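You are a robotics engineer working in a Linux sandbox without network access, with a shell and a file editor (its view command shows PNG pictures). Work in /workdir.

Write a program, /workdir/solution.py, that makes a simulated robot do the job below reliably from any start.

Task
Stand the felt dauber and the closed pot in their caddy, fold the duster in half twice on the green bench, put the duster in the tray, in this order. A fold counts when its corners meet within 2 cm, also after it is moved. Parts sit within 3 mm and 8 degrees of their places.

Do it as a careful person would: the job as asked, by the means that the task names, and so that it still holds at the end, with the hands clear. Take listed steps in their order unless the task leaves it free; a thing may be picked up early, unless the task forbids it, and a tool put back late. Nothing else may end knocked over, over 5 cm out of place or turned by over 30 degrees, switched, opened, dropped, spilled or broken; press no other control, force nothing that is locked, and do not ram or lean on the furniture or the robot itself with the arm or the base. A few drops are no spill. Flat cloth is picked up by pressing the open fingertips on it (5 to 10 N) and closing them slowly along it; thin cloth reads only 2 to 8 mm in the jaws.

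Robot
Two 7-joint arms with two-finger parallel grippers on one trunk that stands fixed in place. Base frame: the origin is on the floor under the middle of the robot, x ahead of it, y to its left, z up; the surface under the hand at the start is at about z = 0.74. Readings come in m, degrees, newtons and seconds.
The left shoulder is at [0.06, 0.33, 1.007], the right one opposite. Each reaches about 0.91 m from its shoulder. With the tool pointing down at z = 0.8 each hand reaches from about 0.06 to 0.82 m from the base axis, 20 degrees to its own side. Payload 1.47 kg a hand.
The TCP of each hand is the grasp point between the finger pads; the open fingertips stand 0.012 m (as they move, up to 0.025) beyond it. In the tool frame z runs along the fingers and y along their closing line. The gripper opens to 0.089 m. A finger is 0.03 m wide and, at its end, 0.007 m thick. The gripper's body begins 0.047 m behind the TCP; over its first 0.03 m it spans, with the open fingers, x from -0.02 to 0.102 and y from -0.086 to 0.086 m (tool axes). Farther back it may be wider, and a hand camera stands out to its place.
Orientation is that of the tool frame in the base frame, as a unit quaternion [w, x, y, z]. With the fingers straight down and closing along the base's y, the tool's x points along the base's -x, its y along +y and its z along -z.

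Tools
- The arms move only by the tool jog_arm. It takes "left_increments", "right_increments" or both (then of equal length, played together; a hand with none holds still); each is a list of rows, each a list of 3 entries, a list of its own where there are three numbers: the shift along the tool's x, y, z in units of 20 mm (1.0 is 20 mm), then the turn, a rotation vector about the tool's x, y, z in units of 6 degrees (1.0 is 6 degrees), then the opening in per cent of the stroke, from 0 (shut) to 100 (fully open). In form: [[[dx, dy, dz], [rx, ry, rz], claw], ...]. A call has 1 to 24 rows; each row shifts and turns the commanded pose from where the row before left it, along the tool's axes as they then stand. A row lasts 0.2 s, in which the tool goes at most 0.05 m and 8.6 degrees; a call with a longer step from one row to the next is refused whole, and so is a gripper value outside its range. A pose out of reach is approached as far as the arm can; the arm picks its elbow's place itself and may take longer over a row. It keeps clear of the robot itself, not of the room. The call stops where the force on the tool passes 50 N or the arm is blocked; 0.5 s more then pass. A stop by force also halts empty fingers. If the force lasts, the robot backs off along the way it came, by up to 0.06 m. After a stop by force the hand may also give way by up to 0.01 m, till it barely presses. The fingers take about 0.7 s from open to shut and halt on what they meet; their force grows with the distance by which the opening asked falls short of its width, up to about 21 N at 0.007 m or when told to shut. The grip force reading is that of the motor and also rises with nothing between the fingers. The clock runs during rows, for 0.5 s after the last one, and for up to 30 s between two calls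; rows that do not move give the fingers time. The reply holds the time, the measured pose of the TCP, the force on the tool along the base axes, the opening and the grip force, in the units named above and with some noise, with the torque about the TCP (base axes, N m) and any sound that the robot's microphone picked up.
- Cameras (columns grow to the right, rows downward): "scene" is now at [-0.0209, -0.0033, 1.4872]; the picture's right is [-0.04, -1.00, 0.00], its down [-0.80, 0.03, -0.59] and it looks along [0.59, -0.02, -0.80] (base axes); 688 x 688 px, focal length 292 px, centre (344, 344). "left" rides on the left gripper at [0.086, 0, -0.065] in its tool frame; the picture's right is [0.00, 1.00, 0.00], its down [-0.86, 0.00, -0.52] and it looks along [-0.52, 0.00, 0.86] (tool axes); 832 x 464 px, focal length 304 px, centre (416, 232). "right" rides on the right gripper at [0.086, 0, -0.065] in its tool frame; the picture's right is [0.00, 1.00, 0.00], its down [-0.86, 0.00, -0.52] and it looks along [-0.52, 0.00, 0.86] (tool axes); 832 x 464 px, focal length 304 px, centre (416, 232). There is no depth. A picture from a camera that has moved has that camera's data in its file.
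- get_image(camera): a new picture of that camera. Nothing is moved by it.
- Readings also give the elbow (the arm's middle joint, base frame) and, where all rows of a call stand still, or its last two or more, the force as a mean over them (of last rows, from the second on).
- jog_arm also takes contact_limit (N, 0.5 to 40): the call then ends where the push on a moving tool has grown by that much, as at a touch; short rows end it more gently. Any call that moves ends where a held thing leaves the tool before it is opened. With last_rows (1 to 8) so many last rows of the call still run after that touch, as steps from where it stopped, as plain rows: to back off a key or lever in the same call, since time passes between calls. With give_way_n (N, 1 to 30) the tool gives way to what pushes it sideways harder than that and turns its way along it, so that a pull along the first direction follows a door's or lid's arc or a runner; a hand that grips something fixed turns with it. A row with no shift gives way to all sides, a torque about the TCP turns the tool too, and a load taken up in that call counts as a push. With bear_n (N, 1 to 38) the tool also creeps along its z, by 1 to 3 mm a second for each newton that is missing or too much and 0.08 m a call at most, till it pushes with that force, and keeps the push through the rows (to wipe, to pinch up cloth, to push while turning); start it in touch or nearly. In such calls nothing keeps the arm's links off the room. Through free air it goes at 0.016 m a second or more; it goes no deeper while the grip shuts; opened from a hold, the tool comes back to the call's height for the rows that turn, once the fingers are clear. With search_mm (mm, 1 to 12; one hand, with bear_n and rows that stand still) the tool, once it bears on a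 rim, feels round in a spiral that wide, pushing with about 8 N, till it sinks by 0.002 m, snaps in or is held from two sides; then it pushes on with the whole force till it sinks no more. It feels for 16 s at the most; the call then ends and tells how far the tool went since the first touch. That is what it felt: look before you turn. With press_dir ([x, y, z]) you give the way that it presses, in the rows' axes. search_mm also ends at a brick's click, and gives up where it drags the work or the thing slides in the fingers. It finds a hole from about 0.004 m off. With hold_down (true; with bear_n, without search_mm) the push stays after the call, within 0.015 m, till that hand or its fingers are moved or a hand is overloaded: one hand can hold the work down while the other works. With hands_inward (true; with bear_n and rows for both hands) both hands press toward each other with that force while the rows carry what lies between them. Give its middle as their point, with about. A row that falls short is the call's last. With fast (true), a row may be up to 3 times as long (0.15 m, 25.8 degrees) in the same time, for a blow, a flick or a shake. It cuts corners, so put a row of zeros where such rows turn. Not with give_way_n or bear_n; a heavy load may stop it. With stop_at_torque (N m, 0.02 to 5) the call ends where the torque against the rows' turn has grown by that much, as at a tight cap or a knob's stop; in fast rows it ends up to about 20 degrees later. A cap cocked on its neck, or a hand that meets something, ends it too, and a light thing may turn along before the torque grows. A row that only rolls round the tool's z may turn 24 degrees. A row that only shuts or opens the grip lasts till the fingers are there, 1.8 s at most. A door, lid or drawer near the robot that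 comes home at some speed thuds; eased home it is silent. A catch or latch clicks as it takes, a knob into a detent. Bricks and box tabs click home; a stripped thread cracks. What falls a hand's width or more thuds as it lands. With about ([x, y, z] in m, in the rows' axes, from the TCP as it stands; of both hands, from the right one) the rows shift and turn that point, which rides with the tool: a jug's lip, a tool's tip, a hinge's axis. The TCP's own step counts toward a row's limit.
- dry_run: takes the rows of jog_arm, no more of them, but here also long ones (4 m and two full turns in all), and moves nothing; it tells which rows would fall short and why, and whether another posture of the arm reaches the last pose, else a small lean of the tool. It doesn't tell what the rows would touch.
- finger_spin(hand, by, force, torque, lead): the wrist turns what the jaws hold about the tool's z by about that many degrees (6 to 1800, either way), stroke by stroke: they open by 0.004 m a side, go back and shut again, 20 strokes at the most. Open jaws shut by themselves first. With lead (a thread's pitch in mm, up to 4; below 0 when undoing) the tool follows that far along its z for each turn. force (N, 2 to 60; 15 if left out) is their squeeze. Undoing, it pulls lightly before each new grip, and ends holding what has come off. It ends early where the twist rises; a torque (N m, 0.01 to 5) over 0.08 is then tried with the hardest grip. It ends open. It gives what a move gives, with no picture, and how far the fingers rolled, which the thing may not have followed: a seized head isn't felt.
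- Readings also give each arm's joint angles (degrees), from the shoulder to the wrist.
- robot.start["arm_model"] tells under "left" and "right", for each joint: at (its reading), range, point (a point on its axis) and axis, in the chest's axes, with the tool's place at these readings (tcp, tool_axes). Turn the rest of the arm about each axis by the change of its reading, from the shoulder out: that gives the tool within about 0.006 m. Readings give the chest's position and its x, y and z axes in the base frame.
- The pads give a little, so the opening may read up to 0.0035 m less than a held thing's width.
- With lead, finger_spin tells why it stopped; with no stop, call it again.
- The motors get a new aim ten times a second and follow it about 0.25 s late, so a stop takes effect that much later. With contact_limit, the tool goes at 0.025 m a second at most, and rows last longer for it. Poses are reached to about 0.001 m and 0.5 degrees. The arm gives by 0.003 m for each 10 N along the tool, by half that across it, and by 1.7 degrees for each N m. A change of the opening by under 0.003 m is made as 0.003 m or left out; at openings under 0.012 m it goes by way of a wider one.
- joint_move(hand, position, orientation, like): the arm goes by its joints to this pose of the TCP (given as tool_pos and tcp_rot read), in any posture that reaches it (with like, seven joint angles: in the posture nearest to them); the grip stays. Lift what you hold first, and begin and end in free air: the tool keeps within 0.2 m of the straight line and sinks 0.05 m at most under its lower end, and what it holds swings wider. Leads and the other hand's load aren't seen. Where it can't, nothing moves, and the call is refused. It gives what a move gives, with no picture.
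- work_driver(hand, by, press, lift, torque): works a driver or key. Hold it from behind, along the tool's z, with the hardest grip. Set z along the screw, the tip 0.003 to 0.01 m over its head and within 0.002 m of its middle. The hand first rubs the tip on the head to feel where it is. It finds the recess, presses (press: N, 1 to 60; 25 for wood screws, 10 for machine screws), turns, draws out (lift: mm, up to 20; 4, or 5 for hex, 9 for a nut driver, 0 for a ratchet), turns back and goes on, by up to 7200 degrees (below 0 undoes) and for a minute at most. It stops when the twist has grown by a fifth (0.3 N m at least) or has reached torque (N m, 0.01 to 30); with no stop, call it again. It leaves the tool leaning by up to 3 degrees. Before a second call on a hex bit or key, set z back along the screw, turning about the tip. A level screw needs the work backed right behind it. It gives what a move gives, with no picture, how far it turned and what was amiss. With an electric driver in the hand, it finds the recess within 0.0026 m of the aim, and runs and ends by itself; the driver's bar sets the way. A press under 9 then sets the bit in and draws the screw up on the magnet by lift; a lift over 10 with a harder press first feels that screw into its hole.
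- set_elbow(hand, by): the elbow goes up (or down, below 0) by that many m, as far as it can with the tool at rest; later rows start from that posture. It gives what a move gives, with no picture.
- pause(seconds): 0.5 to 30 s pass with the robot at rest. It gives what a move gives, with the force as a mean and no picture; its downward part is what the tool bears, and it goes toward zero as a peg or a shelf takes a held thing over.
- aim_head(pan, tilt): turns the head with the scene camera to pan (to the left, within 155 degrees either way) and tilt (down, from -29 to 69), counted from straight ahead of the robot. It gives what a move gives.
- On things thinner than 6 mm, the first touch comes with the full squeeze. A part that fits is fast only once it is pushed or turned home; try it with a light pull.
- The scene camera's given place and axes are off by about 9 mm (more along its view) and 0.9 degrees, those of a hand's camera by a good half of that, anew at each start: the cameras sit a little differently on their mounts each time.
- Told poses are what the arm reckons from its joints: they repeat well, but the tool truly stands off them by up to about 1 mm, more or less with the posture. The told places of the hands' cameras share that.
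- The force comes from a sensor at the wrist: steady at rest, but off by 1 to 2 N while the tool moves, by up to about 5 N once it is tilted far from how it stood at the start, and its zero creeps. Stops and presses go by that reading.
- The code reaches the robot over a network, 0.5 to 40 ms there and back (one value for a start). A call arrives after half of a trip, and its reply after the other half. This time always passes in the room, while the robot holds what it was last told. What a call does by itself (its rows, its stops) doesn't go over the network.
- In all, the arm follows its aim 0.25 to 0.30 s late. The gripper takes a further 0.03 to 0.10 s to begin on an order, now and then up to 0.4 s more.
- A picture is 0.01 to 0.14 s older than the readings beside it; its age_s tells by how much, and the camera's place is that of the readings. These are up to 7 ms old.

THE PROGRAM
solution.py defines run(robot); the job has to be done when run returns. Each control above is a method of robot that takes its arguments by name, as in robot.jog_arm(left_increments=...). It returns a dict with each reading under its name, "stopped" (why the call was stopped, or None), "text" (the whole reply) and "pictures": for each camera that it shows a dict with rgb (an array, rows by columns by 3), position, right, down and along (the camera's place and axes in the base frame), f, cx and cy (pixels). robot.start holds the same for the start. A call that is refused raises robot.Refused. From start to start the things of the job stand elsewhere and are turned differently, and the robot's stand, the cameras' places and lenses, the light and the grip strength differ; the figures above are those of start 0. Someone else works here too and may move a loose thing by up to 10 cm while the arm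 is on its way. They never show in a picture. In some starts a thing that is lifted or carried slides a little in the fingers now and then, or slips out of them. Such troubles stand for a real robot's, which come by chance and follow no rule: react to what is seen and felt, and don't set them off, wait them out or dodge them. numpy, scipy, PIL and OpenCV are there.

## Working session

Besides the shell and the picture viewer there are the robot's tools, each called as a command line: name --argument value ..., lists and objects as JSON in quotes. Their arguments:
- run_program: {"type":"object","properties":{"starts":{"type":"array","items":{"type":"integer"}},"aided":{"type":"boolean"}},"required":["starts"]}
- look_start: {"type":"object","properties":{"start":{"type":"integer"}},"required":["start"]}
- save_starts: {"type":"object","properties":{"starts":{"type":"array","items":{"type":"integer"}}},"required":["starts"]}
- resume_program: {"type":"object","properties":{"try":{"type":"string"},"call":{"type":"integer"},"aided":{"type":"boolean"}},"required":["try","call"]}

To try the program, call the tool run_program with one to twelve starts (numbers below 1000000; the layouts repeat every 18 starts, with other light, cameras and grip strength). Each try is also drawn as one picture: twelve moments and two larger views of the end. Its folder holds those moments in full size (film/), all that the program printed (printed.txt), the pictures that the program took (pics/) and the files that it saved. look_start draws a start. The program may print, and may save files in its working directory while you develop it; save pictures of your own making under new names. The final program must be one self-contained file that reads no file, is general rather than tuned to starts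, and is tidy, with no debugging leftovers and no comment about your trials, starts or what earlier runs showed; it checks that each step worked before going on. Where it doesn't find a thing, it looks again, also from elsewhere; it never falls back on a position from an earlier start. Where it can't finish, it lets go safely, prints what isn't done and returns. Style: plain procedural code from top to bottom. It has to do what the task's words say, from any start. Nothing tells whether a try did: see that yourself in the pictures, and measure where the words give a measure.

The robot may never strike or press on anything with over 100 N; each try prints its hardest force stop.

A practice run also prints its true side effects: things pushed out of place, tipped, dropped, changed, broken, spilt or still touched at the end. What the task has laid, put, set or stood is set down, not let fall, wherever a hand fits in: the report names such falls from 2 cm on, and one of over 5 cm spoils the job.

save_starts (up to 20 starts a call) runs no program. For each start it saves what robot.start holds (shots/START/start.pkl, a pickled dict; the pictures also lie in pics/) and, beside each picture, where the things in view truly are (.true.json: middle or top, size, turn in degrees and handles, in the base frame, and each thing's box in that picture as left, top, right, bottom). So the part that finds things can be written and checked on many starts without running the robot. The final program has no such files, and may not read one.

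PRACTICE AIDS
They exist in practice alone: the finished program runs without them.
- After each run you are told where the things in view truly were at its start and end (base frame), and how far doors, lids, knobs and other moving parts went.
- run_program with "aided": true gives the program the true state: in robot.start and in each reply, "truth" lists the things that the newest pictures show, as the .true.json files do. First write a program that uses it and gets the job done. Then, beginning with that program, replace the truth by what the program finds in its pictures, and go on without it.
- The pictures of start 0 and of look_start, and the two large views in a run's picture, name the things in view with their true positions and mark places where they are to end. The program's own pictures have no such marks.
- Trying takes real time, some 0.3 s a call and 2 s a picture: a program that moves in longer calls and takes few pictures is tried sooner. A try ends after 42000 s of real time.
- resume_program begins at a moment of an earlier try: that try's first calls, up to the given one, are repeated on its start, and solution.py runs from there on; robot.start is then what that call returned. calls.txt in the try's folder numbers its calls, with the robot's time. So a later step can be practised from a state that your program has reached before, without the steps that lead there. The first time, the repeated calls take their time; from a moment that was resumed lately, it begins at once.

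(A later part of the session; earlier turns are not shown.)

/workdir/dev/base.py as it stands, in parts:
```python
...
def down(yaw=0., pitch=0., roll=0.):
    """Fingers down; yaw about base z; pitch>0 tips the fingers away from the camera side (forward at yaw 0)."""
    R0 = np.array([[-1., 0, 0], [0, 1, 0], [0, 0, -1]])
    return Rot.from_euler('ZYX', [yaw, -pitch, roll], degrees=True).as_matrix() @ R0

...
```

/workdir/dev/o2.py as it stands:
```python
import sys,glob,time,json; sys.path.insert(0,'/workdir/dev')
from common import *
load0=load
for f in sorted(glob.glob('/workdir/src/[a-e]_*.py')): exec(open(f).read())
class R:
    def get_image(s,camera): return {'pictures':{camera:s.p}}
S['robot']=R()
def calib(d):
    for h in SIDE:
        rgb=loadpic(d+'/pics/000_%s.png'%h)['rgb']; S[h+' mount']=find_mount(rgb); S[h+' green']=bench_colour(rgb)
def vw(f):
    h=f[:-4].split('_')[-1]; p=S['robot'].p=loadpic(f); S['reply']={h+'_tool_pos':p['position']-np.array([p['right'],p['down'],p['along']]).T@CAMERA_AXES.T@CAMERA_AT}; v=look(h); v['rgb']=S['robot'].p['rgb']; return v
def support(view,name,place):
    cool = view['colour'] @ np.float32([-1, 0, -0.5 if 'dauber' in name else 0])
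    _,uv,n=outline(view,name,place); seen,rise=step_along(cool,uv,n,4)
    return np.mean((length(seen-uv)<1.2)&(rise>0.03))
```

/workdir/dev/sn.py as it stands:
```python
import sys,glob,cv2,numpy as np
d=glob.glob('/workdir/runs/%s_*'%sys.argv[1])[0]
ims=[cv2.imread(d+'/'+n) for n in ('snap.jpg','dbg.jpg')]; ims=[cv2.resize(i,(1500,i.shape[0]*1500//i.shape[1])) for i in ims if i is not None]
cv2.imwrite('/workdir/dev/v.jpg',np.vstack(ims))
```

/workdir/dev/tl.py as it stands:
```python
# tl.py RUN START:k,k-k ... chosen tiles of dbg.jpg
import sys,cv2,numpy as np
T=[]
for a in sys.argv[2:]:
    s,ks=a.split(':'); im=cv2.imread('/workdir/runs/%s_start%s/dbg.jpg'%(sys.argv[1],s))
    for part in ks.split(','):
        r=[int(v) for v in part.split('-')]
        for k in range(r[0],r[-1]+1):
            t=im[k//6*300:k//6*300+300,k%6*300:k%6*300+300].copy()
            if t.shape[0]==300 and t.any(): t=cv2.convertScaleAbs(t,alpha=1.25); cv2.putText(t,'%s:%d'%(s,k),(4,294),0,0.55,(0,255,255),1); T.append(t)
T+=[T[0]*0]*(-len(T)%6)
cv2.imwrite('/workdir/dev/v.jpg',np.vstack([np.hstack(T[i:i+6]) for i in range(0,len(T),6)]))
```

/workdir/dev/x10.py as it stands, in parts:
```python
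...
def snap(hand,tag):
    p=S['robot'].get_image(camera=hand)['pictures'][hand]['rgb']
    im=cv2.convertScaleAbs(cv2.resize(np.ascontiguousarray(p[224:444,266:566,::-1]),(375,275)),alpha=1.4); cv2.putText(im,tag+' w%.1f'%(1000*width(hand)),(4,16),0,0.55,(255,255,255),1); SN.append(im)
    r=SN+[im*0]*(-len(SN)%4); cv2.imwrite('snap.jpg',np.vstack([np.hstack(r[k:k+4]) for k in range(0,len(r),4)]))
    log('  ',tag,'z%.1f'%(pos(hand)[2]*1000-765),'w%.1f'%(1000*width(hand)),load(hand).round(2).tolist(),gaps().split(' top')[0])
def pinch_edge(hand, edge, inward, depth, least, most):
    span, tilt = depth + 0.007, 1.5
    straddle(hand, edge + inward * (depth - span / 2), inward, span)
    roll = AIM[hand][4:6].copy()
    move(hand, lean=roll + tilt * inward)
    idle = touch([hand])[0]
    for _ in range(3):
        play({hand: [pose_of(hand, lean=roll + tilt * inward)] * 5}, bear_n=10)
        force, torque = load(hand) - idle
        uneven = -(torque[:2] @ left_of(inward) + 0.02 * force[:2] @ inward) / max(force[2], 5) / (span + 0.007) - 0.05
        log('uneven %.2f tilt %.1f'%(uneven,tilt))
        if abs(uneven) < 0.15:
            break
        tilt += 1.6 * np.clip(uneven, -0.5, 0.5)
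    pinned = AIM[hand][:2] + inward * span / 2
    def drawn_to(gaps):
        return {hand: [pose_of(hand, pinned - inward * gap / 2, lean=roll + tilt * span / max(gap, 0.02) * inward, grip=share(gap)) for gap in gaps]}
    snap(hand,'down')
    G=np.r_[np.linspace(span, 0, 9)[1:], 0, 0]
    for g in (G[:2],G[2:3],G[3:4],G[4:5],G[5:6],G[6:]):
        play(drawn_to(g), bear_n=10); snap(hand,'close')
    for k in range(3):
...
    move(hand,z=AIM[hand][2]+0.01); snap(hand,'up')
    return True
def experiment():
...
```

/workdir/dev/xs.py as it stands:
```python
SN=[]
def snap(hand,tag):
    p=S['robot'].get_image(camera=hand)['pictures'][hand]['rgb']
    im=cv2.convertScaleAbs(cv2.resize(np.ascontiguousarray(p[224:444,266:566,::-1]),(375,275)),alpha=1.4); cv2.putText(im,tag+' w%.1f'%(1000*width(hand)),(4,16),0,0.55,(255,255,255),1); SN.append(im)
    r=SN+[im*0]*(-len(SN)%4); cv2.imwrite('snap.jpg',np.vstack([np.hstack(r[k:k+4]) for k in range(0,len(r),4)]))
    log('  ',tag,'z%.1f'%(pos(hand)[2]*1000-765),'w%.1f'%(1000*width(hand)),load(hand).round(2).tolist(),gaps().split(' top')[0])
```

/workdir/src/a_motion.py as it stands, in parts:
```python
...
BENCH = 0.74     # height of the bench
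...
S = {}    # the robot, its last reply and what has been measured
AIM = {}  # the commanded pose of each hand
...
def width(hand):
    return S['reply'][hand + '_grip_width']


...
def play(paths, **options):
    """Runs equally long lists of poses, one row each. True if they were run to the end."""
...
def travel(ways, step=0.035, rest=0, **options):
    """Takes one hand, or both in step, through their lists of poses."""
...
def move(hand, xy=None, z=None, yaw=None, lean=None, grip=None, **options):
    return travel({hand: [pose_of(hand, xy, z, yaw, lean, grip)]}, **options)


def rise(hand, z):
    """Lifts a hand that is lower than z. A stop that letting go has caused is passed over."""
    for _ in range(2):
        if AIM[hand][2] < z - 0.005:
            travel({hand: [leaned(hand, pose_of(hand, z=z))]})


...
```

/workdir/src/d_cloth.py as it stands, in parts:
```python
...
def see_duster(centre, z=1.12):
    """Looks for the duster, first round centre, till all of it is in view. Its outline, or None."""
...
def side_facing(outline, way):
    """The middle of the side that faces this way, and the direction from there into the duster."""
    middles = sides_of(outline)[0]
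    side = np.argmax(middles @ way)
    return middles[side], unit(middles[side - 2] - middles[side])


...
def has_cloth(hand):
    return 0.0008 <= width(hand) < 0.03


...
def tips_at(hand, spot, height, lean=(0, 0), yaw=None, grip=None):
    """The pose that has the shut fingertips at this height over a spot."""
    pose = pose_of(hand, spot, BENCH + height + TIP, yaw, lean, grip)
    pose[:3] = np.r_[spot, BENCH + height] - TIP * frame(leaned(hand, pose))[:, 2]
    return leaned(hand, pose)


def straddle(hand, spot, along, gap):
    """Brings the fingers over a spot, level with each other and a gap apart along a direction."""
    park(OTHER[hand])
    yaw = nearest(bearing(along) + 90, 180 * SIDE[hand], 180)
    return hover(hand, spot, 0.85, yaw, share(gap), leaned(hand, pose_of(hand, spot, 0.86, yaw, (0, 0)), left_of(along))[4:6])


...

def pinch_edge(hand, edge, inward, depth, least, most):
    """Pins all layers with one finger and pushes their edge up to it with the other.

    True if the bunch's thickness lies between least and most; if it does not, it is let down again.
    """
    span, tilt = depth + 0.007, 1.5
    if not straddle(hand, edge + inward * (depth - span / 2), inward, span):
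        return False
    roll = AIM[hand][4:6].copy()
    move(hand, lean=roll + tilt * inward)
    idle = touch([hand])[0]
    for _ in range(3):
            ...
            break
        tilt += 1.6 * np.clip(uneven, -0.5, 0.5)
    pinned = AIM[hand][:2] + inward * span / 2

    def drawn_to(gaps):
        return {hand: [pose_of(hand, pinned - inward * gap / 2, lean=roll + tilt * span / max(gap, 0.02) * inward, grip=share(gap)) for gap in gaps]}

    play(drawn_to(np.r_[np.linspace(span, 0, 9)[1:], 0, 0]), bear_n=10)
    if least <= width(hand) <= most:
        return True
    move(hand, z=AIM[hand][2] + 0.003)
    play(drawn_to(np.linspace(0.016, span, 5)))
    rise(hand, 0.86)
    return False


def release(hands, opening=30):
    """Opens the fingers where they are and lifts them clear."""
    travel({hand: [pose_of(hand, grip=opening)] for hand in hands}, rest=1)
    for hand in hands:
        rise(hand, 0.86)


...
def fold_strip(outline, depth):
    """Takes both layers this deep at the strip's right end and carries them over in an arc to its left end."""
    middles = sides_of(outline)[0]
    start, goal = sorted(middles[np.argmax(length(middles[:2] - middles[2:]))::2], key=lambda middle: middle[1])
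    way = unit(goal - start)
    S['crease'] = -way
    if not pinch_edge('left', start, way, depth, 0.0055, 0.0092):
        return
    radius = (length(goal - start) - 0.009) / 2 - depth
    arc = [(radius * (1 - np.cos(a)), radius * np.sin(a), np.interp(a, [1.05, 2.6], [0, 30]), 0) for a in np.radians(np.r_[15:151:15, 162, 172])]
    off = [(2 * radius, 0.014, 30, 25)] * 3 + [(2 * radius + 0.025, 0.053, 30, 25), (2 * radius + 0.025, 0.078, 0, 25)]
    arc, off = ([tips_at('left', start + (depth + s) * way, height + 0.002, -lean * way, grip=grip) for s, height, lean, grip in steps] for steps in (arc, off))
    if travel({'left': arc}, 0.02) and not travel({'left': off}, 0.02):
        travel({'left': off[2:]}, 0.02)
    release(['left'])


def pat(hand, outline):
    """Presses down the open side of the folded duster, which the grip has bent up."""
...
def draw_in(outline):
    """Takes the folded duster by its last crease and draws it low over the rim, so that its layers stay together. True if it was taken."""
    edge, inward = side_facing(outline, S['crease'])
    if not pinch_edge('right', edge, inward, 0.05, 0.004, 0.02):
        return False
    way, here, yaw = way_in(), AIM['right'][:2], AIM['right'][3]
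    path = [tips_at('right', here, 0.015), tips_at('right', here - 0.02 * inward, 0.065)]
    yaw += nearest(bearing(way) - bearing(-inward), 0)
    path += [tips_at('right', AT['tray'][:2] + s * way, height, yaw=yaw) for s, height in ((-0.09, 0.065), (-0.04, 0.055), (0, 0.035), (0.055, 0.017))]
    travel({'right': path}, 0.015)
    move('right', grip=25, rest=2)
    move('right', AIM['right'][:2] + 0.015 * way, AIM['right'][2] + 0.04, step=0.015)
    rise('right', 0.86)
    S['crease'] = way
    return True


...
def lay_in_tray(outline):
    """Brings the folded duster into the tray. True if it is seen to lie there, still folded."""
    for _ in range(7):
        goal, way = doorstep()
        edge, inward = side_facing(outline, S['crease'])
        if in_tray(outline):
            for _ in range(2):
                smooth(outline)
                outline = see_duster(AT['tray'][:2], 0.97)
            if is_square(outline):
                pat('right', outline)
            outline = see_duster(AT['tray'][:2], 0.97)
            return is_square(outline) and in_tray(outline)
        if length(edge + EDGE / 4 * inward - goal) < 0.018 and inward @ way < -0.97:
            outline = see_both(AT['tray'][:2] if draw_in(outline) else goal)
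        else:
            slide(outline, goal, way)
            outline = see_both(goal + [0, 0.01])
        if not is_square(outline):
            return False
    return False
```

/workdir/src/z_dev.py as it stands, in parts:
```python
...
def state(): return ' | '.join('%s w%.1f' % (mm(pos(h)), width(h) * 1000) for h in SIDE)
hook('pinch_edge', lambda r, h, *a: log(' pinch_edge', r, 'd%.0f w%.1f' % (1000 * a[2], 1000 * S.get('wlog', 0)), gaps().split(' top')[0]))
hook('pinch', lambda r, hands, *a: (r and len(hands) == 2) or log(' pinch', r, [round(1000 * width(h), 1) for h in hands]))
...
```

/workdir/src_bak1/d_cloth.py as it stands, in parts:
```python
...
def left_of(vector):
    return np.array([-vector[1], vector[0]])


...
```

View /workdir/dev/v.jpg

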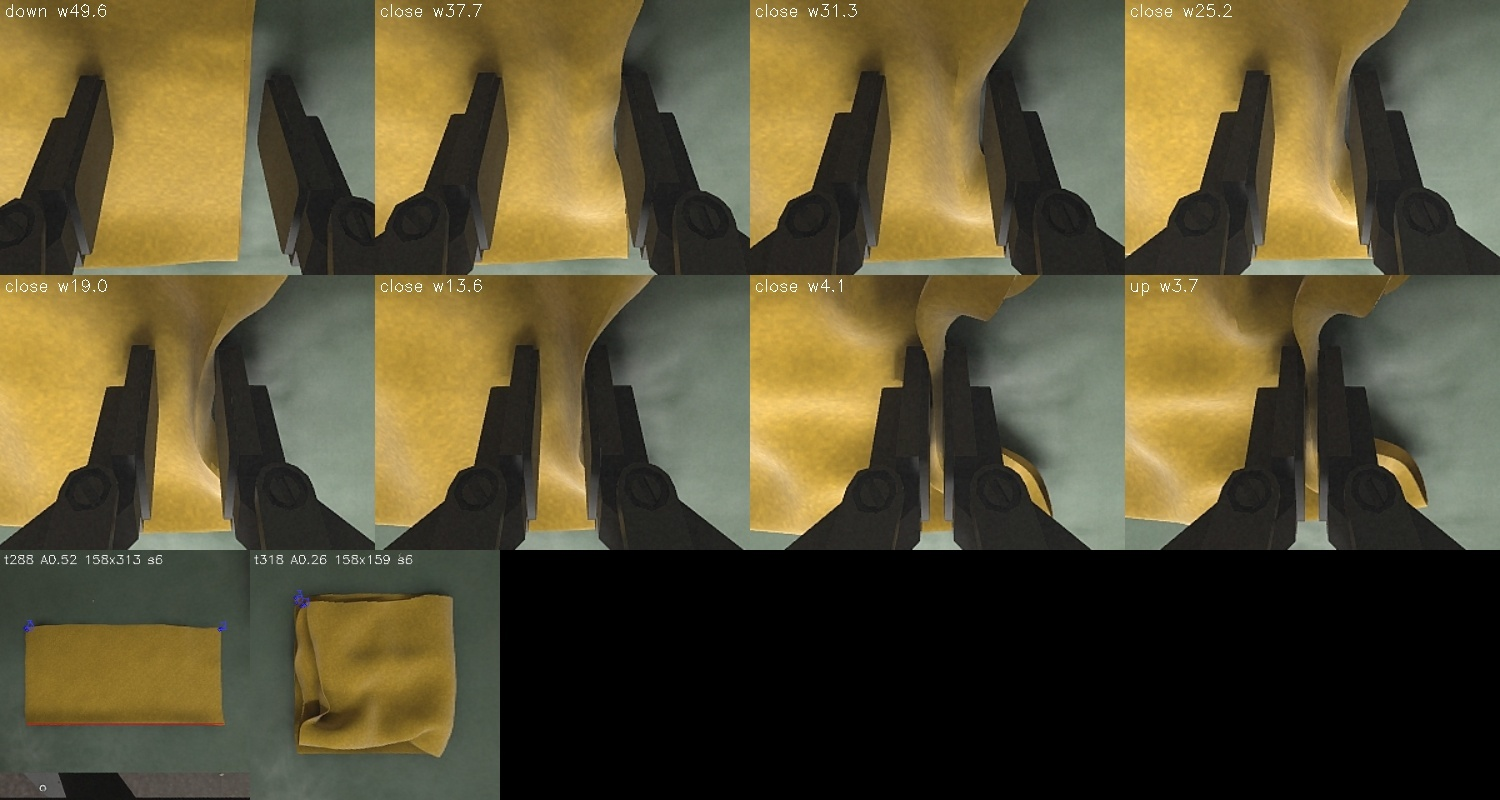

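```bash
cd /workdir/dev; python3 - <<'E'
s=open('x10.py').read()
s=s.replace("""    move(hand,z=AIM[hand][2]+0.01); snap(hand,'up')
""","""    for k in range(3):
        if width(hand)<0.0078: break
        play(drawn_to([0.02,0.02]), bear_n=10); snap(hand,'opened')
        play(drawn_to([0.012,0.006,0,0,0]), bear_n=4 if k else 10); snap(hand,'again')
    move(hand,z=AIM[hand][2]+0.01); snap(hand,'up')
""")
open('x10.py','w').write(s)
E
python3 resume.py 062_start26 7 x10.py
```

```text
['209 410.9 s get_image\n']
```

resume_program --try "062_start26" --call 209 --aided true

```text
start 26: the program ran to its end; ended at 456 s after 42 calls; force stops 0; side effects: none; picture: runs/065_start26/film.png
truly, at the start (base frame, m): caddy middle [0.556, -0.334, 0.748], turned -90.0 degrees; turned pot middle [0.569, -0.099, 0.759], turned 23.0 degrees; turned lid middle [0.452, -0.361, 0.756], turned -164.0 degrees; felt dauber middle [0.513, -0.217, 0.767], turned -41.0 degrees; duster middle [0.57, 0.064, 0.757], its own corners [[0.614, 0.089, 0.741], [0.664, 0.023, 0.756], [0.46, 0.037, 0.741], [0.566, 0.152, 0.741]], 29% lying open; green bench top [0.74, -0.42, 0.74], turned -180.0 degrees; tray top [0.739, -0.305, 0.745], turned -83.0 degrees; maple pillar middle [0.512, -0.473, 0.822], turned -90.0 degrees; maple pillar middle [0.512, -0.521, 0.822], turned -90.0 degrees; red candle middle [0.458, -0.473, 0.78], turned -90.0 degrees; red candle middle [0.458, -0.521, 0.78], turned -90.0 degrees; maple pillar middle [0.512, -0.569, 0.822], turned -90.0 degrees; red candle middle [0.458, -0.569, 0.78], turned -90.0 degrees; maple pillar middle [0.512, -0.617, 0.822], turned -90.0 degrees; pillar rack middle [0.485, -0.545, 0.752], turned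 -90.0 degrees; red candle middle [0.458, -0.617, 0.78], turned -90.0 degrees
truly, at the end (base frame, m): caddy middle [0.557, -0.334, 0.748], turned -90.0 degrees; turned pot middle [0.558, -0.306, 0.763], turned 24.0 degrees; turned lid middle [0.558, -0.306, 0.79], turned -165.0 degrees; felt dauber middle [0.558, -0.377, 0.771], turned -41.0 degrees; duster middle [0.503, 0.08, 0.746], its own corners [[0.574, 0.149, 0.741], [0.559, 0.14, 0.765], [0.557, 0.14, 0.769], [0.582, 0.149, 0.742]], 25% lying open; green bench top [0.74, -0.42, 0.74], turned -180.0 degrees; tray top [0.739, -0.305, 0.745], turned -83.0 degrees; maple pillar middle [0.512, -0.569, 0.822], turned -90.0 degrees; maple pillar middle [0.512, -0.521, 0.822], turned -90.0 degrees; maple pillar middle [0.512, -0.617, 0.822], turned -90.0 degrees; maple pillar middle [0.512, -0.473, 0.822], turned -90.0 degrees; red candle middle [0.458, -0.569, 0.78], turned -90.0 degrees; red candle middle [0.458, -0.521, 0.78], turned -90.0 degrees; red candle middle [0.458, -0.617, 0.78], turned -90.0 degrees; red candle middle [0.458, -0.473, 0.78], turned -90.0 degrees; turned tree middle [0.458, -0.696, 0.783], turned -90.0 degrees
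truly, parts that move: postal carton right bottom flap turns from 90 (shut) to 0 (open) degrees: -0 at the start, -0 to -0 on the way, -0 at the end; postal carton back bottom flap turns from 90 (shut) to 0 (open) degrees: 0 at the start, 0 to 0 on the way, 0 at the end; postal carton back wall turns from 90 (shut) to 0 (open) degrees: 178 at the start, 178 to 178 on the way, 178 at the end; postal carton front bottom flap turns from 90 (shut) to 0 (open) degrees: 0 at the start, 0 to 0 on the way, 0 at the end; postal carton right wall turns from 90 (shut) to 0 (open) degrees: 2 at the start, 2 to 2 on the way, 2 at the end; postal carton left bottom flap turns from 90 (shut) to 0 (open) degrees: 0 at the start, 0 to 0 on the way, 0 at the end; postal carton left wall turns from 90 (shut) to 0 (open) degrees: 2 at the start, 2 to 2 on the way, 2 at the end; postal carton back top flap turns from 90 (shut) to 0 (open) degrees: 0 at the start, 0 to 0 on the way, 0 at the end
```

```bash
cd /workdir/dev; python3 sn.py 065; cut -c1-150 ../runs/065_*/log.txt
```

```text
t413 T A0.52 161x313 s6 gap 5,8 top 14 (573 157 1)(577 -153 12)(573 -152 10)(581 156 2)
t423 uneven 0.17 tilt 1.5
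t424 uneven 0.20 tilt 1.8
t426 uneven -0.08 tilt 2.1
t426    down z-2.1 w49.7 [[-1.8, 0.4, 9.4], [-0.02, -0.01, 0.0]] gap 5,8
t427    close z-0.6 w37.5 [[-0.3, -5.9, 10.0], [-0.26, 0.08, 0.06]] gap 2,8
t428    close z0.6 w27.5 [[-0.5, -6.1, 10.5], [-0.26, 0.09, 0.07]] gap 1,8
t429    close z0.7 w23.2 [[-1.0, -5.1, 10.2], [-0.24, -0.08, -0.01]] gap 1,8
t430    close z0.9 w16.5 [[-0.8, -5.7, 10.0], [-0.23, 0.03, 0.02]] gap 1,8
t432    close z0.5 w11.6 [[-1.0, -5.5, 9.3], [-0.16, -0.04, -0.06]] gap 4,8
t433    close z0.4 w10.5 [[-0.9, -5.4, 8.9], [-0.16, 0.09, 0.07]] gap 7,8
t435    opened z-0.3 w19.2 [[-1.1, 2.3, 11.5], [0.18, 0.02, -0.02]] gap 4,8
t436    again z0.5 w10.5 [[1.8, -3.2, 9.1], [-0.1, 0.02, 0.04]] gap 5,8
t438    opened z-0.2 w19.2 [[-0.5, 3.3, 11.5], [0.16, -0.13, 0.01]] gap 5,8
t439    again z0.4 w3.2 [[-0.3, -1.2, 3.8], [0.0, -0.08, -0.02]] gap 7,8
t440    up z7.6 w3.2 [[-0.4, -0.2, -0.1], [0.02, -0.07, -0.01]] gap 4,8
t450 FOLD_STRIP  
t456 T A0.26 158x160 s6 gap 38 top 38 (574 149 1)(559 140 25)(557 140 29)(582 149 2)
```

View /workdir/dev/v.jpg

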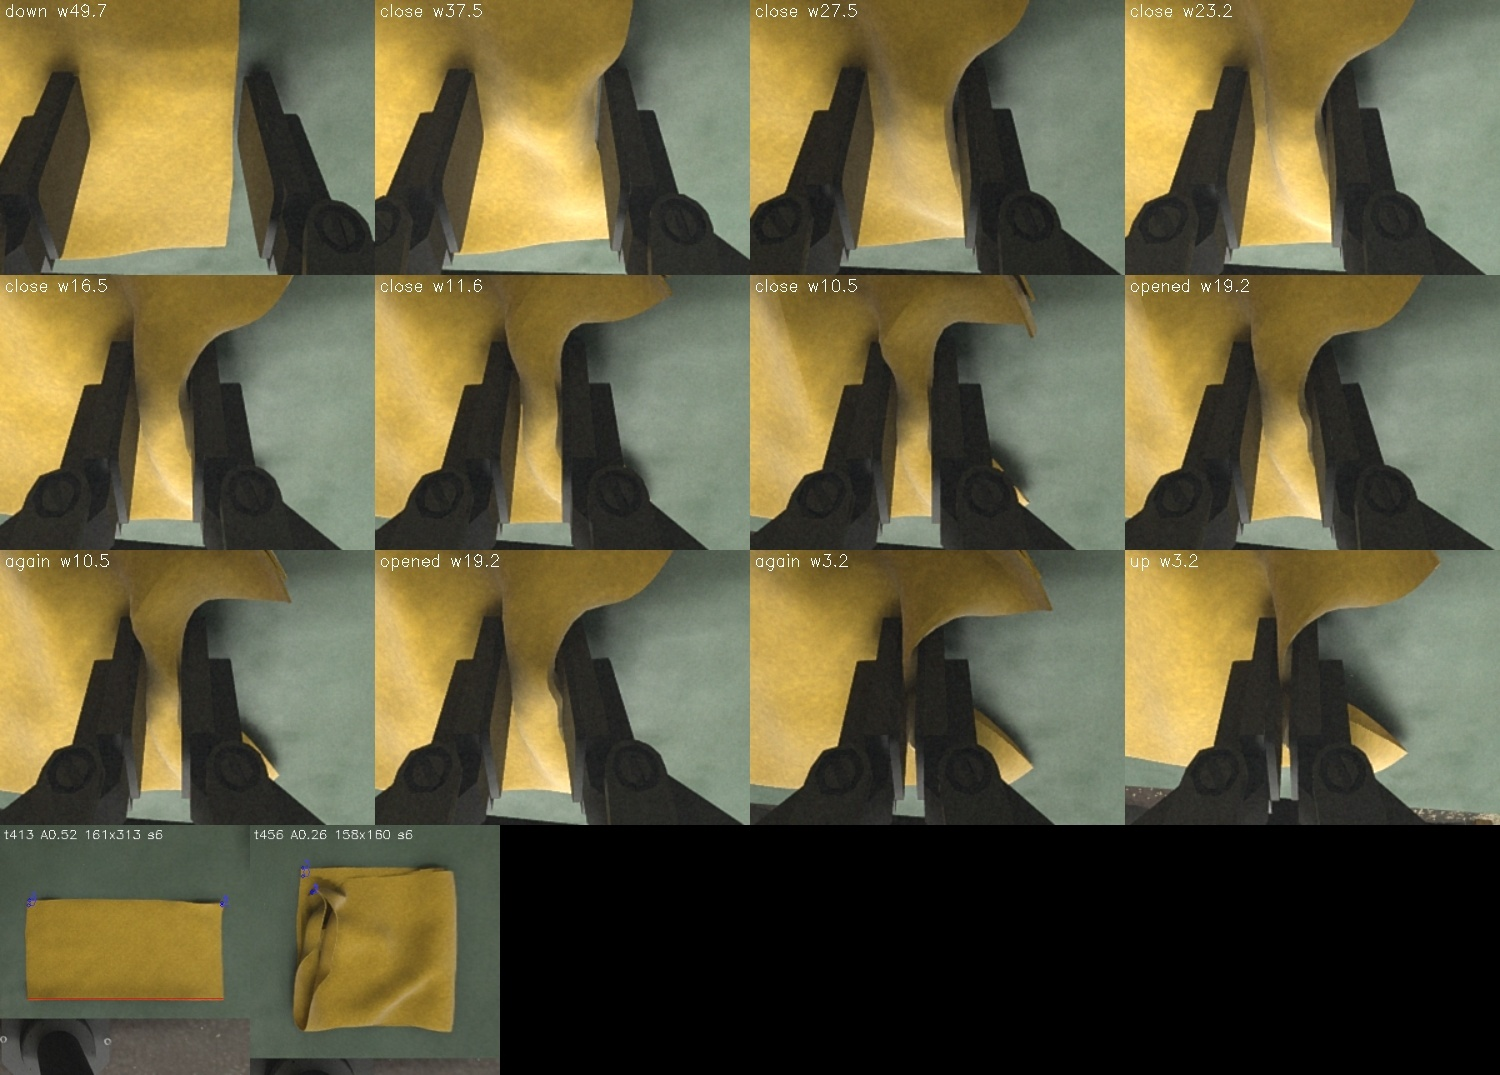

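```bash
cd /workdir/src; python3 - <<'E'
s=open('d_cloth.py').read()
def rep(a,b):
    global s
    assert s.count(a)==1,a
    s=s.replace(a,b)
rep('''    if least <= width(hand) <= most:
        return True
''','''    for force in (4, 3):
        if width(hand) > most:
            play(drawn_to([0.02, 0.02]), bear_n=10)
            play(drawn_to([0.012, 0.006, 0, 0, 0]), bear_n=force)
    if width(hand) >= least:
        return True
''')
rep("True if the bunch's thickness lies between least and most; if it does not, it is let down again.","A bunch thicker than most lies crosswise and is gripped anew. True unless it is thinner than least; then it is let down again.")
rep("depth, 0.0055, 0.0092)","depth, 0.0028, 0.0078)")
rep("(2 * radius, 0.014, 30, 25)] * 3 + [(2 * radius + 0.025, 0.053, 30, 25), (2 * radius + 0.025, 0.078, 0, 25)]","(2 * radius, 0.014, 30, 25)] * 3 + [(2 * radius + 0.07, 0.012, 30, 25), (2 * radius + 0.07, 0.078, 0, 25)]")
open('d_cloth.py','w').write(s)
z=open('z_dev.py').read()
z=z.replace("'d%.0f w%.1f' % (1000 * a[2], 1000 * S.get('wlog', 0))","'d%.0f w%.1f>%.1f' % (1000 * a[2], 1000 * S.get('wlog', 0), 1000 * width(h))")
open('z_dev.py','w').write(z)
E
cd ../dev; cat xs.py > x11.py; cat >> x11.py <<'E'
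def experiment():
    o=see_duster(S['patch']); fold_strip(o,0.042); o=see_duster(S['patch'] + [-0.06, 0.08], 0.97); pat('left',o); see_duster(S['patch'] + [-0.06, 0.08], 0.97)
E
python3 resume.py 062_start26 7 x11.py
```

```text
['209 410.9 s get_image\n']
```

resume_program --try "062_start26" --call 209 --aided true

```text
start 26: the program ran to its end; ended at 466 s after 39 calls; force stops 0; side effects: none; picture: runs/066_start26/film.png
truly, at the start (base frame, m): caddy middle [0.556, -0.334, 0.748], turned -90.0 degrees; turned pot middle [0.569, -0.099, 0.759], turned 23.0 degrees; turned lid middle [0.452, -0.361, 0.756], turned -164.0 degrees; felt dauber middle [0.513, -0.217, 0.767], turned -41.0 degrees; duster middle [0.57, 0.064, 0.757], its own corners [[0.614, 0.089, 0.741], [0.664, 0.023, 0.756], [0.46, 0.037, 0.741], [0.566, 0.152, 0.741]], 29% lying open; green bench top [0.74, -0.42, 0.74], turned -180.0 degrees; tray top [0.739, -0.305, 0.745], turned -83.0 degrees; maple pillar middle [0.512, -0.473, 0.822], turned -90.0 degrees; maple pillar middle [0.512, -0.521, 0.822], turned -90.0 degrees; red candle middle [0.458, -0.473, 0.78], turned -90.0 degrees; red candle middle [0.458, -0.521, 0.78], turned -90.0 degrees; maple pillar middle [0.512, -0.569, 0.822], turned -90.0 degrees; red candle middle [0.458, -0.569, 0.78], turned -90.0 degrees; maple pillar middle [0.512, -0.617, 0.822], turned -90.0 degrees; pillar rack middle [0.485, -0.545, 0.752], turned -90.0 degrees; red candle middle [0.458, -0.617, 0.78], turned -90.0 degrees
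truly, at the end (base frame, m): caddy middle [0.557, -0.334, 0.748], turned -90.0 degrees; turned pot middle [0.558, -0.306, 0.763], turned 24.0 degrees; turned lid middle [0.558, -0.306, 0.79], turned -165.0 degrees; felt dauber middle [0.558, -0.377, 0.771], turned -41.0 degrees; duster middle [0.504, -0.001, 0.742], its own corners [[0.575, 0.15, 0.741], [0.56, -0.153, 0.742], [0.57, -0.149, 0.742], [0.582, 0.15, 0.742]], 48% lying open; green bench top [0.74, -0.42, 0.74], turned -180.0 degrees; tray top [0.739, -0.305, 0.745], turned -83.0 degrees; maple pillar middle [0.512, -0.569, 0.822], turned -90.0 degrees; maple pillar middle [0.512, -0.521, 0.822], turned -90.0 degrees; maple pillar middle [0.512, -0.617, 0.822], turned -90.0 degrees; maple pillar middle [0.512, -0.473, 0.822], turned -90.0 degrees; red candle middle [0.458, -0.569, 0.78], turned -90.0 degrees; red candle middle [0.458, -0.521, 0.78], turned -90.0 degrees; red candle middle [0.458, -0.617, 0.78], turned -90.0 degrees; red candle middle [0.458, -0.473, 0.78], turned -90.0 degrees; turned tree middle [0.458, -0.696, 0.783], turned -90.0 degrees
```

```bash
cd /workdir/dev; python3 tl.py 066 26:0-2; cut -c1-150 ../runs/066_*/log.txt
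```

```text
t413 T A0.52 161x313 s5 gap 5,8 top 14 (573 157 1)(577 -153 12)(573 -152 10)(581 156 2)
t435  pinch_edge False d42 w10.5>48.9 gap 7,11
t435 FOLD_STRIP  
t441 T A0.50 159x306 s12 gap 7,11 top 18 (574 152 1)(560 -153 2)(570 -149 2)(581 151 2)
t444 T A0.50 160x301 s13 gap 7,11 top 18 (574 152 1)(560 -153 2)(570 -149 2)(581 151 2)
t460 PAT  gap 7,11
t463 T A0.50 159x307 s12 gap 7,11 top 18 (575 150 1)(560 -153 2)(570 -149 2)(582 150 2)
t466 T A0.50 159x301 s14 gap 7,11 top 18 (575 150 1)(560 -153 2)(570 -149 2)(582 150 2)
```

View /workdir/dev/v.jpg

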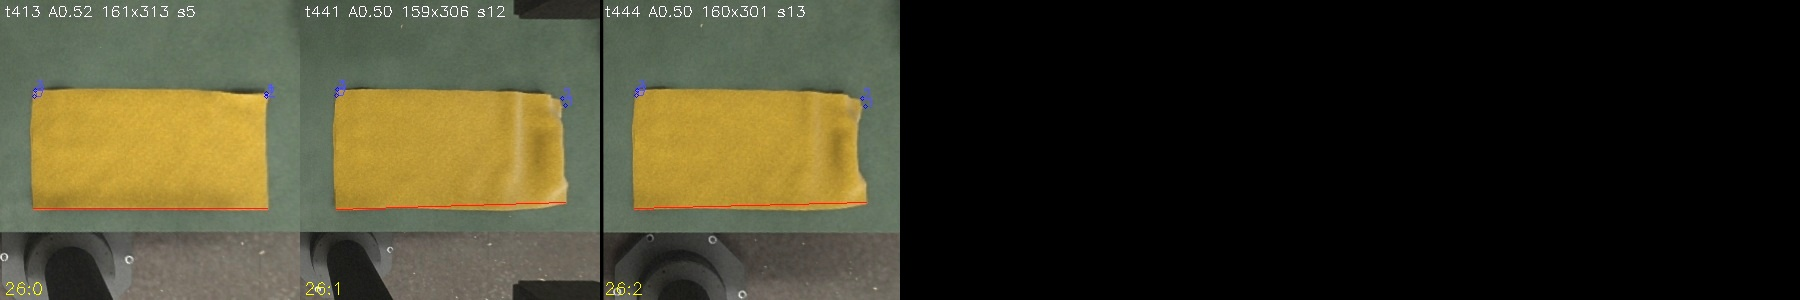

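```bash
cd /workdir/src; python3 - <<'E'
s=open('d_cloth.py').read()
def rep(a,b):
    global s
    assert s.count(a)==1,a
    s=s.replace(a,b)
rep('''    if width(hand) >= least:
        return True
    move(hand, z=AIM[hand][2] + 0.003)
    play(drawn_to(np.linspace(0.016, span, 5)))
    rise(hand, 0.86)
    return False
''','''    if not has_cloth(hand):
        release([hand])
        return False
    return True
''')
rep(" True unless it is thinner than least; then it is let down again."," True if the hand has the cloth.")
rep("depth, least, most):","depth, most):")
rep("depth, 0.0028, 0.0078)","depth, 0.0078)")
rep("0.05, 0.004, 0.02)","0.05, 0.02)")
open('d_cloth.py','w').write(s)
E
cd ../dev; python3 resume.py 062_start26 7 x11.py
```

```text
['209 410.9 s get_image\n']
```

resume_program --try "062_start26" --call 209 --aided true

```text
start 26: the program ran to its end; ended at 465 s after 34 calls; force stops 0; side effects: none; picture: runs/067_start26/film.png
truly, at the start (base frame, m): caddy middle [0.556, -0.334, 0.748], turned -90.0 degrees; turned pot middle [0.569, -0.099, 0.759], turned 23.0 degrees; turned lid middle [0.452, -0.361, 0.756], turned -164.0 degrees; felt dauber middle [0.513, -0.217, 0.767], turned -41.0 degrees; duster middle [0.57, 0.064, 0.757], its own corners [[0.614, 0.089, 0.741], [0.664, 0.023, 0.756], [0.46, 0.037, 0.741], [0.566, 0.152, 0.741]], 29% lying open; green bench top [0.74, -0.42, 0.74], turned -180.0 degrees; tray top [0.739, -0.305, 0.745], turned -83.0 degrees; maple pillar middle [0.512, -0.473, 0.822], turned -90.0 degrees; maple pillar middle [0.512, -0.521, 0.822], turned -90.0 degrees; red candle middle [0.458, -0.473, 0.78], turned -90.0 degrees; red candle middle [0.458, -0.521, 0.78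], turned -90.0 degrees; maple pillar middle [0.512, -0.569, 0.822], turned -90.0 degrees; red candle middle [0.458, -0.569, 0.78], turned -90.0 degrees; maple pillar middle [0.512, -0.617, 0.822], turned -90.0 degrees; pillar rack middle [0.485, -0.545, 0.752], turned -90.0 degrees; red candle middle [0.458, -0.617, 0.78], turned -90.0 degrees
truly, at the end (base frame, m): caddy middle [0.557, -0.334, 0.748], turned -90.0 degrees; turned pot middle [0.558, -0.306, 0.763], turned 24.0 degrees; turned lid middle [0.558, -0.306, 0.79], turned -165.0 degrees; felt dauber middle [0.558, -0.377, 0.771], turned -41.0 degrees; duster middle [0.505, 0.08, 0.744], its own corners [[0.577, 0.144, 0.741], [0.576, 0.148, 0.742], [0.568, 0.169, 0.741], [0.585, 0.144, 0.742]], 28% lying open; green bench top [0.74, -0.42, 0.74], turned -180.0 degrees; tray top [0.739, -0.305, 0.745], turned -83.0 degrees; maple pillar middle [0.512, -0.569, 0.822], turned -90.0 degrees; maple pillar middle [0.512, -0.521, 0.822], turned -90.0 degrees; maple pillar middle [0.512, -0.617, 0.822], turned -90.0 degrees; maple pillar middle [0.512, -0.473, 0.822], turned -90.0 degrees; red candle middle [0.458, -0.569, 0.78], turned -90.0 degrees; red candle middle [0.458, -0.521, 0.78], turned -90.0 degrees; red candle middle [0.458, -0.617, 0.78], turned -90.0 degrees; red candle middle [0.458, -0.473, 0.78], turned -90.0 degrees; turned tree middle [0.458, -0.696, 0.783], turned -90.0 degrees
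```

```bash
cd /workdir/dev; python3 tl.py 067 26:0-2; cut -c1-150 ../runs/067_*/log.txt
```

```text
t413 T A0.52 161x313 s5 gap 5,8 top 14 (573 157 1)(577 -153 12)(573 -152 10)(581 156 2)
t430  pinch_edge True d42 w8.4>7.6 gap 2,8
t441 FOLD_STRIP  
t447 T A0.28 159x173 s17 gap 29 top 24 (574 147 1)(565 151 7)(564 170 4)(582 147 2)
t462 PAT  gap 30
t465 T A0.29 160x174 s14 gap 30 top 21 (577 144 1)(576 148 2)(568 169 1)(585 144 2)
```

View /workdir/dev/v.jpg

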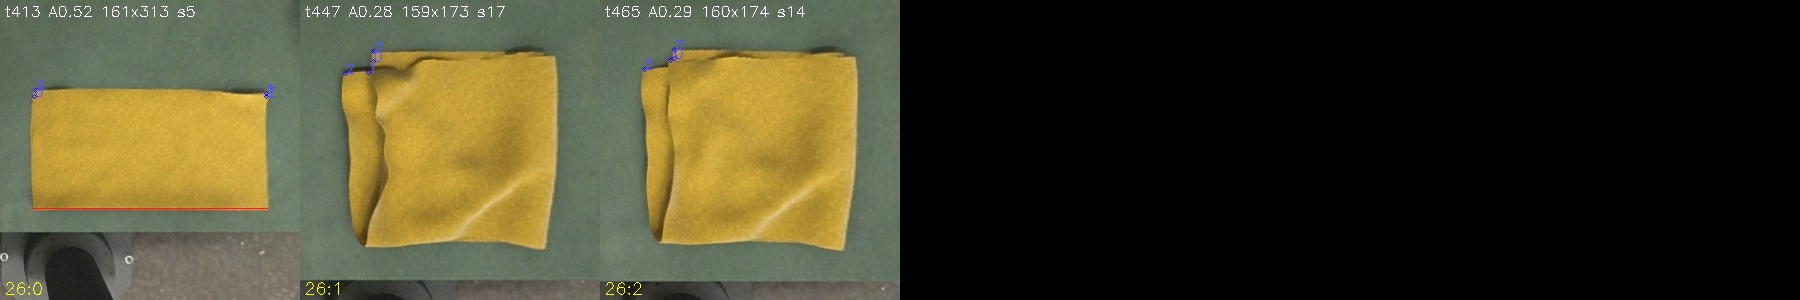

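```bash
cd /workdir/src; python3 - <<'E'
import re
s=open('d_cloth.py').read()
def rep(a,b):
    global s
    assert s.count(a)==1,a
    s=s.replace(a,b)
def func(name,new):
    global s
    m=re.search(r'^def %s\(.*?(?=^def |^# ---|\Z)'%name,s,re.S|re.M); s=s[:m.start()]+new.strip('\n')+'\n\n\n'+s[m.end():]
rep("[(2 * radius + 0.07, 0.012, 30, 25), (2 * radius + 0.07, 0.078, 0, 25)]","[(2 * radius + 0.025, 0.053, 30, 25), (2 * radius + 0.025, 0.078, 0, 25)]")
func('pat','''
def pat(hand, outline, floor=0):
    """Brushes the open side of the folded duster, which the grip has bent up, outward and presses it down."""
    edge, inward = side_facing(outline, -S['crease'])
    for aside in (0, 0.055):
        spot = edge + aside * left_of(inward)
        if straddle(hand, spot + 0.075 * inward, left_of(inward), 0):
            lean = AIM[hand][4:6]
            travel({hand: [tips_at(hand, spot + s * inward, floor + height, lean) for s, height in ((0.075, 0.018), (0.02, 0.012))]}, 0.015)
            move(hand, z=BENCH + 0.008, step=0.005, contact_limit=3)
            play({hand: [AIM[hand]] * 6}, bear_n=15)
    rise(hand, 0.86)
''')
rep("pat('right', outline)","pat('right', outline, 0.005)")
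open('d_cloth.py','w').write(s.rstrip('\n')+'\n')
E
cd ../dev; python3 resume.py 062_start26 7 x11.py
```

```text
['209 410.9 s get_image\n']
```

resume_program --try "062_start26" --call 209 --aided true

```text
start 26: the program ran to its end; ended at 472 s after 36 calls; force stops 0; side effects: none; picture: runs/068_start26/film.png
truly, at the start (base frame, m): caddy middle [0.556, -0.334, 0.748], turned -90.0 degrees; turned pot middle [0.569, -0.099, 0.759], turned 23.0 degrees; turned lid middle [0.452, -0.361, 0.756], turned -164.0 degrees; felt dauber middle [0.513, -0.217, 0.767], turned -41.0 degrees; duster middle [0.57, 0.064, 0.757], its own corners [[0.614, 0.089, 0.741], [0.664, 0.023, 0.756], [0.46, 0.037, 0.741], [0.566, 0.152, 0.741]], 29% lying open; green bench top [0.74, -0.42, 0.74], turned -180.0 degrees; tray top [0.739, -0.305, 0.745], turned -83.0 degrees; maple pillar middle [0.512, -0.473, 0.822], turned -90.0 degrees; maple pillar middle [0.512, -0.521, 0.822], turned -90.0 degrees; red candle middle [0.458, -0.473, 0.78], turned -90.0 degrees; red candle middle [0.458, -0.521, 0.78], turned -90.0 degrees; maple pillar middle [0.512, -0.569, 0.822], turned -90.0 degrees; red candle middle [0.458, -0.569, 0.78], turned -90.0 degrees; maple pillar middle [0.512, -0.617, 0.822], turned -90.0 degrees; pillar rack middle [0.485, -0.545, 0.752], turned -90.0 degrees; red candle middle [0.458, -0.617, 0.78], turned -90.0 degrees
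truly, at the end (base frame, m): caddy middle [0.557, -0.334, 0.748], turned -90.0 degrees; turned pot middle [0.558, -0.306, 0.763], turned 24.0 degrees; turned lid middle [0.558, -0.306, 0.79], turned -165.0 degrees; felt dauber middle [0.558, -0.377, 0.771], turned -41.0 degrees; duster middle [0.504, 0.089, 0.744], its own corners [[0.575, 0.152, 0.741], [0.576, 0.168, 0.741], [0.571, 0.17, 0.741], [0.582, 0.152, 0.743]], 26% lying open; green bench top [0.74, -0.42, 0.74], turned -180.0 degrees; tray top [0.739, -0.305, 0.745], turned -83.0 degrees; maple pillar middle [0.512, -0.569, 0.822], turned -90.0 degrees; maple pillar middle [0.512, -0.521, 0.822], turned -90.0 degrees; maple pillar middle [0.512, -0.617, 0.822], turned -90.0 degrees; maple pillar middle [0.512, -0.473, 0.822], turned -90.0 degrees; red candle middle [0.458, -0.569, 0.78], turned -90.0 degrees; red candle middle [0.458, -0.521, 0.78], turned -90.0 degrees; red candle middle [0.458, -0.617, 0.78], turned -90.0 degrees; red candle middle [0.458, -0.473, 0.78], turned -90.0 degrees; turned tree middle [0.458, -0.696, 0.783], turned -90.0 degrees
```

resume_program --try "062_start26" --call 209 --aided true

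```text
start 26: the program ran to its end; ended at 463 s after 34 calls; force stops 0; side effects: none; picture: runs/069_start26/film.png
truly, at the start (base frame, m): caddy middle [0.556, -0.334, 0.748], turned -90.0 degrees; turned pot middle [0.569, -0.099, 0.759], turned 23.0 degrees; turned lid middle [0.452, -0.361, 0.756], turned -164.0 degrees; felt dauber middle [0.513, -0.217, 0.767], turned -41.0 degrees; duster middle [0.57, 0.064, 0.757], its own corners [[0.614, 0.089, 0.741], [0.664, 0.023, 0.756], [0.46, 0.037, 0.741], [0.566, 0.152, 0.741]], 29% lying open; green bench top [0.74, -0.42, 0.74], turned -180.0 degrees; tray top [0.739, -0.305, 0.745], turned -83.0 degrees; maple pillar middle [0.512, -0.473, 0.822], turned -90.0 degrees; maple pillar middle [0.512, -0.521, 0.822], turned -90.0 degrees; red candle middle [0.458, -0.473, 0.78], turned -90.0 degrees; red candle middle [0.458, -0.521, 0.78], turned -90.0 degrees; maple pillar middle [0.512, -0.569, 0.822], turned -90.0 degrees; red candle middle [0.458, -0.569, 0.78], turned -90.0 degrees; maple pillar middle [0.512, -0.617, 0.822], turned -90.0 degrees; pillar rack middle [0.485, -0.545, 0.752], turned -90.0 degrees; red candle middle [0.458, -0.617, 0.78], turned -90.0 degrees
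truly, at the end (base frame, m): caddy middle [0.557, -0.334, 0.748], turned -90.0 degrees; turned pot middle [0.558, -0.306, 0.763], turned 24.0 degrees; turned lid middle [0.558, -0.306, 0.79], turned -165.0 degrees; felt dauber middle [0.558, -0.377, 0.771], turned -41.0 degrees; duster middle [0.505, 0.081, 0.744], its own corners [[0.576, 0.149, 0.741], [0.58, 0.152, 0.742], [0.571, 0.161, 0.741], [0.584, 0.148, 0.742]], 27% lying open; green bench top [0.74, -0.42, 0.74], turned -180.0 degrees; tray top [0.739, -0.305, 0.745], turned -83.0 degrees; maple pillar middle [0.512, -0.569, 0.822], turned -90.0 degrees; maple pillar middle [0.512, -0.521, 0.822], turned -90.0 degrees; maple pillar middle [0.512, -0.617, 0.822], turned -90.0 degrees; maple pillar middle [0.512, -0.473, 0.822], turned -90.0 degrees; red candle middle [0.458, -0.569, 0.78], turned -90.0 degrees; red candle middle [0.458, -0.521, 0.78], turned -90.0 degrees; red candle middle [0.458, -0.617, 0.78], turned -90.0 degrees; red candle middle [0.458, -0.473, 0.78], turned -90.0 degrees; turned tree middle [0.458, -0.696, 0.783], turned -90.0 degrees
```

```bash
cd /workdir/dev; python3 resume.py 063_start37 4 x11.py
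```

```text
['155 285.7 s get_image\n']
```

resume_program --try "063_start37" --call 155 --aided true

```text
start 37: the program ran to its end; ended at 344 s after 34 calls; force stops 0; side effects: none; picture: runs/070_start37/film.png
truly, at the start (base frame, m): caddy middle [0.397, -0.249, 0.748], turned -96.0 degrees; turned pot middle [0.304, -0.088, 0.759], turned -106.0 degrees; turned lid middle [0.295, -0.236, 0.756], turned -151.0 degrees; felt dauber middle [0.398, -0.358, 0.767], turned 32.0 degrees; duster middle [0.403, 0.031, 0.756], its own corners [[0.436, 0.053, 0.741], [0.491, -0.007, 0.764], [0.294, -0.011, 0.741], [0.383, 0.107, 0.741]], 26% lying open; green bench top [0.59, -0.37, 0.74], turned 180.0 degrees; tray top [0.581, -0.246, 0.745], turned -82.0 degrees; maple pillar middle [0.362, -0.423, 0.822], turned -90.0 degrees; maple pillar middle [0.362, -0.471, 0.822], turned -90.0 degrees; maple pillar middle [0.362, -0.519, 0.822], turned -90.0 degrees; maple pillar middle [0.362, -0.567, 0.822], turned -90.0 degrees; red candle middle [0.308, -0.423, 0.78], turned -90.0 degrees; red candle middle [0.308, -0.471, 0.78], turned -90.0 degrees; vane wheel middle [0.528, -0.48, 0.763], turned -90.0 degrees; red candle middle [0.308, -0.519, 0.78], turned -90.0 degrees; pillar rack middle [0.335, -0.495, 0.752], turned -90.0 degrees
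truly, at the end (base frame, m): caddy middle [0.396, -0.25, 0.748], turned -95.0 degrees; turned pot middle [0.399, -0.222, 0.763], turned -105.0 degrees; turned lid middle [0.399, -0.222, 0.79], turned -150.0 degrees; felt dauber middle [0.393, -0.293, 0.771], turned 33.0 degrees; duster middle [0.399, 0.146, 0.744], its own corners [[0.472, 0.216, 0.741], [0.469, 0.217, 0.746], [0.459, 0.232, 0.748], [0.477, 0.218, 0.742]], 27% lying open; green bench top [0.59, -0.37, 0.74], turned 180.0 degrees; tray top [0.581, -0.246, 0.745], turned -82.0 degrees; maple pillar middle [0.362, -0.567, 0.822], turned -90.0 degrees; maple pillar middle [0.362, -0.519, 0.822], turned -90.0 degrees; maple pillar middle [0.362, -0.471, 0.822], turned -90.0 degrees; maple pillar middle [0.362, -0.423, 0.822], turned -90.0 degrees; red candle middle [0.308, -0.567, 0.78], turned -90.0 degrees; red candle middle [0.308, -0.519, 0.78], turned -90.0 degrees; red tape gun middle [0.454, 0.4, 0.769], turned 0.0 degrees; turned tree middle [0.308, -0.646, 0.783], turned -90.0 degrees; red candle middle [0.308, -0.471, 0.78], turned -90.0 degrees
```

```bash
cd /workdir/dev; cat > tm.py <<'E'
# tm.py RUN:k,k ... tiles of several single runs
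import sys,cv2,glob,numpy as np
T=[]
for a in sys.argv[1:]:
    r,ks=a.split(':'); im=cv2.imread(glob.glob('/workdir/runs/%s*/dbg.jpg'%r)[0])
    for part in ks.split(','):
        q=[int(v) for v in part.split('-')]
        for k in range(q[0],q[-1]+1):
            t=im[k//6*300:k//6*300+300,k%6*300:k%6*300+300].copy()
            if t.shape[0]==300 and t.any(): t=cv2.convertScaleAbs(t,alpha=1.25); cv2.putText(t,'%s:%d'%(r,k),(4,294),0,0.55,(0,255,255),1); T.append(t)
T+=[T[0]*0]*(-len(T)%6)
cv2.imwrite('/workdir/dev/v.jpg',np.vstack([np.hstack(T[i:i+6]) for i in range(0,len(T),6)]))
E
python3 tm.py 068:1,2 069:1,2 070:1,2; for r in 068 069 070; do tail -n +2 ../runs/${r}_*/log.txt | grep -v "FOLD\|PAT" | cut -c1-150; done
```

```text
t428  pinch_edge True d42 w8.4>7.6 gap 6,8
t443 T A0.28 159x169 s7 gap 21 top 23 (573 153 1)(573 153 4)(568 169 1)(581 153 3)
t472 T A0.28 160x168 s5 gap 21 top 18 (575 152 1)(576 168 1)(571 170 1)(582 152 3)
t430  pinch_edge True d42 w8.4>7.3 gap 7,8
t445 T A0.26 159x159 s5 gap 30 top 36 (574 150 1)(559 143 20)(563 132 15)(582 150 2)
t463 T A0.28 159x167 s7 gap 18 top 21 (576 149 1)(580 152 2)(571 161 1)(584 148 2)
t300  pinch_edge True d42 w3.7>3.7 gap 5,12
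t315 T A0.26 159x159 s2 gap 55 top 43 (470 217 1)(460 187 43)(455 185 24)(475 219 1)
t344 T A0.27 162x164 s7 gap 24 top 19 (472 216 1)(469 217 6)(459 232 8)(477 218 2)
```

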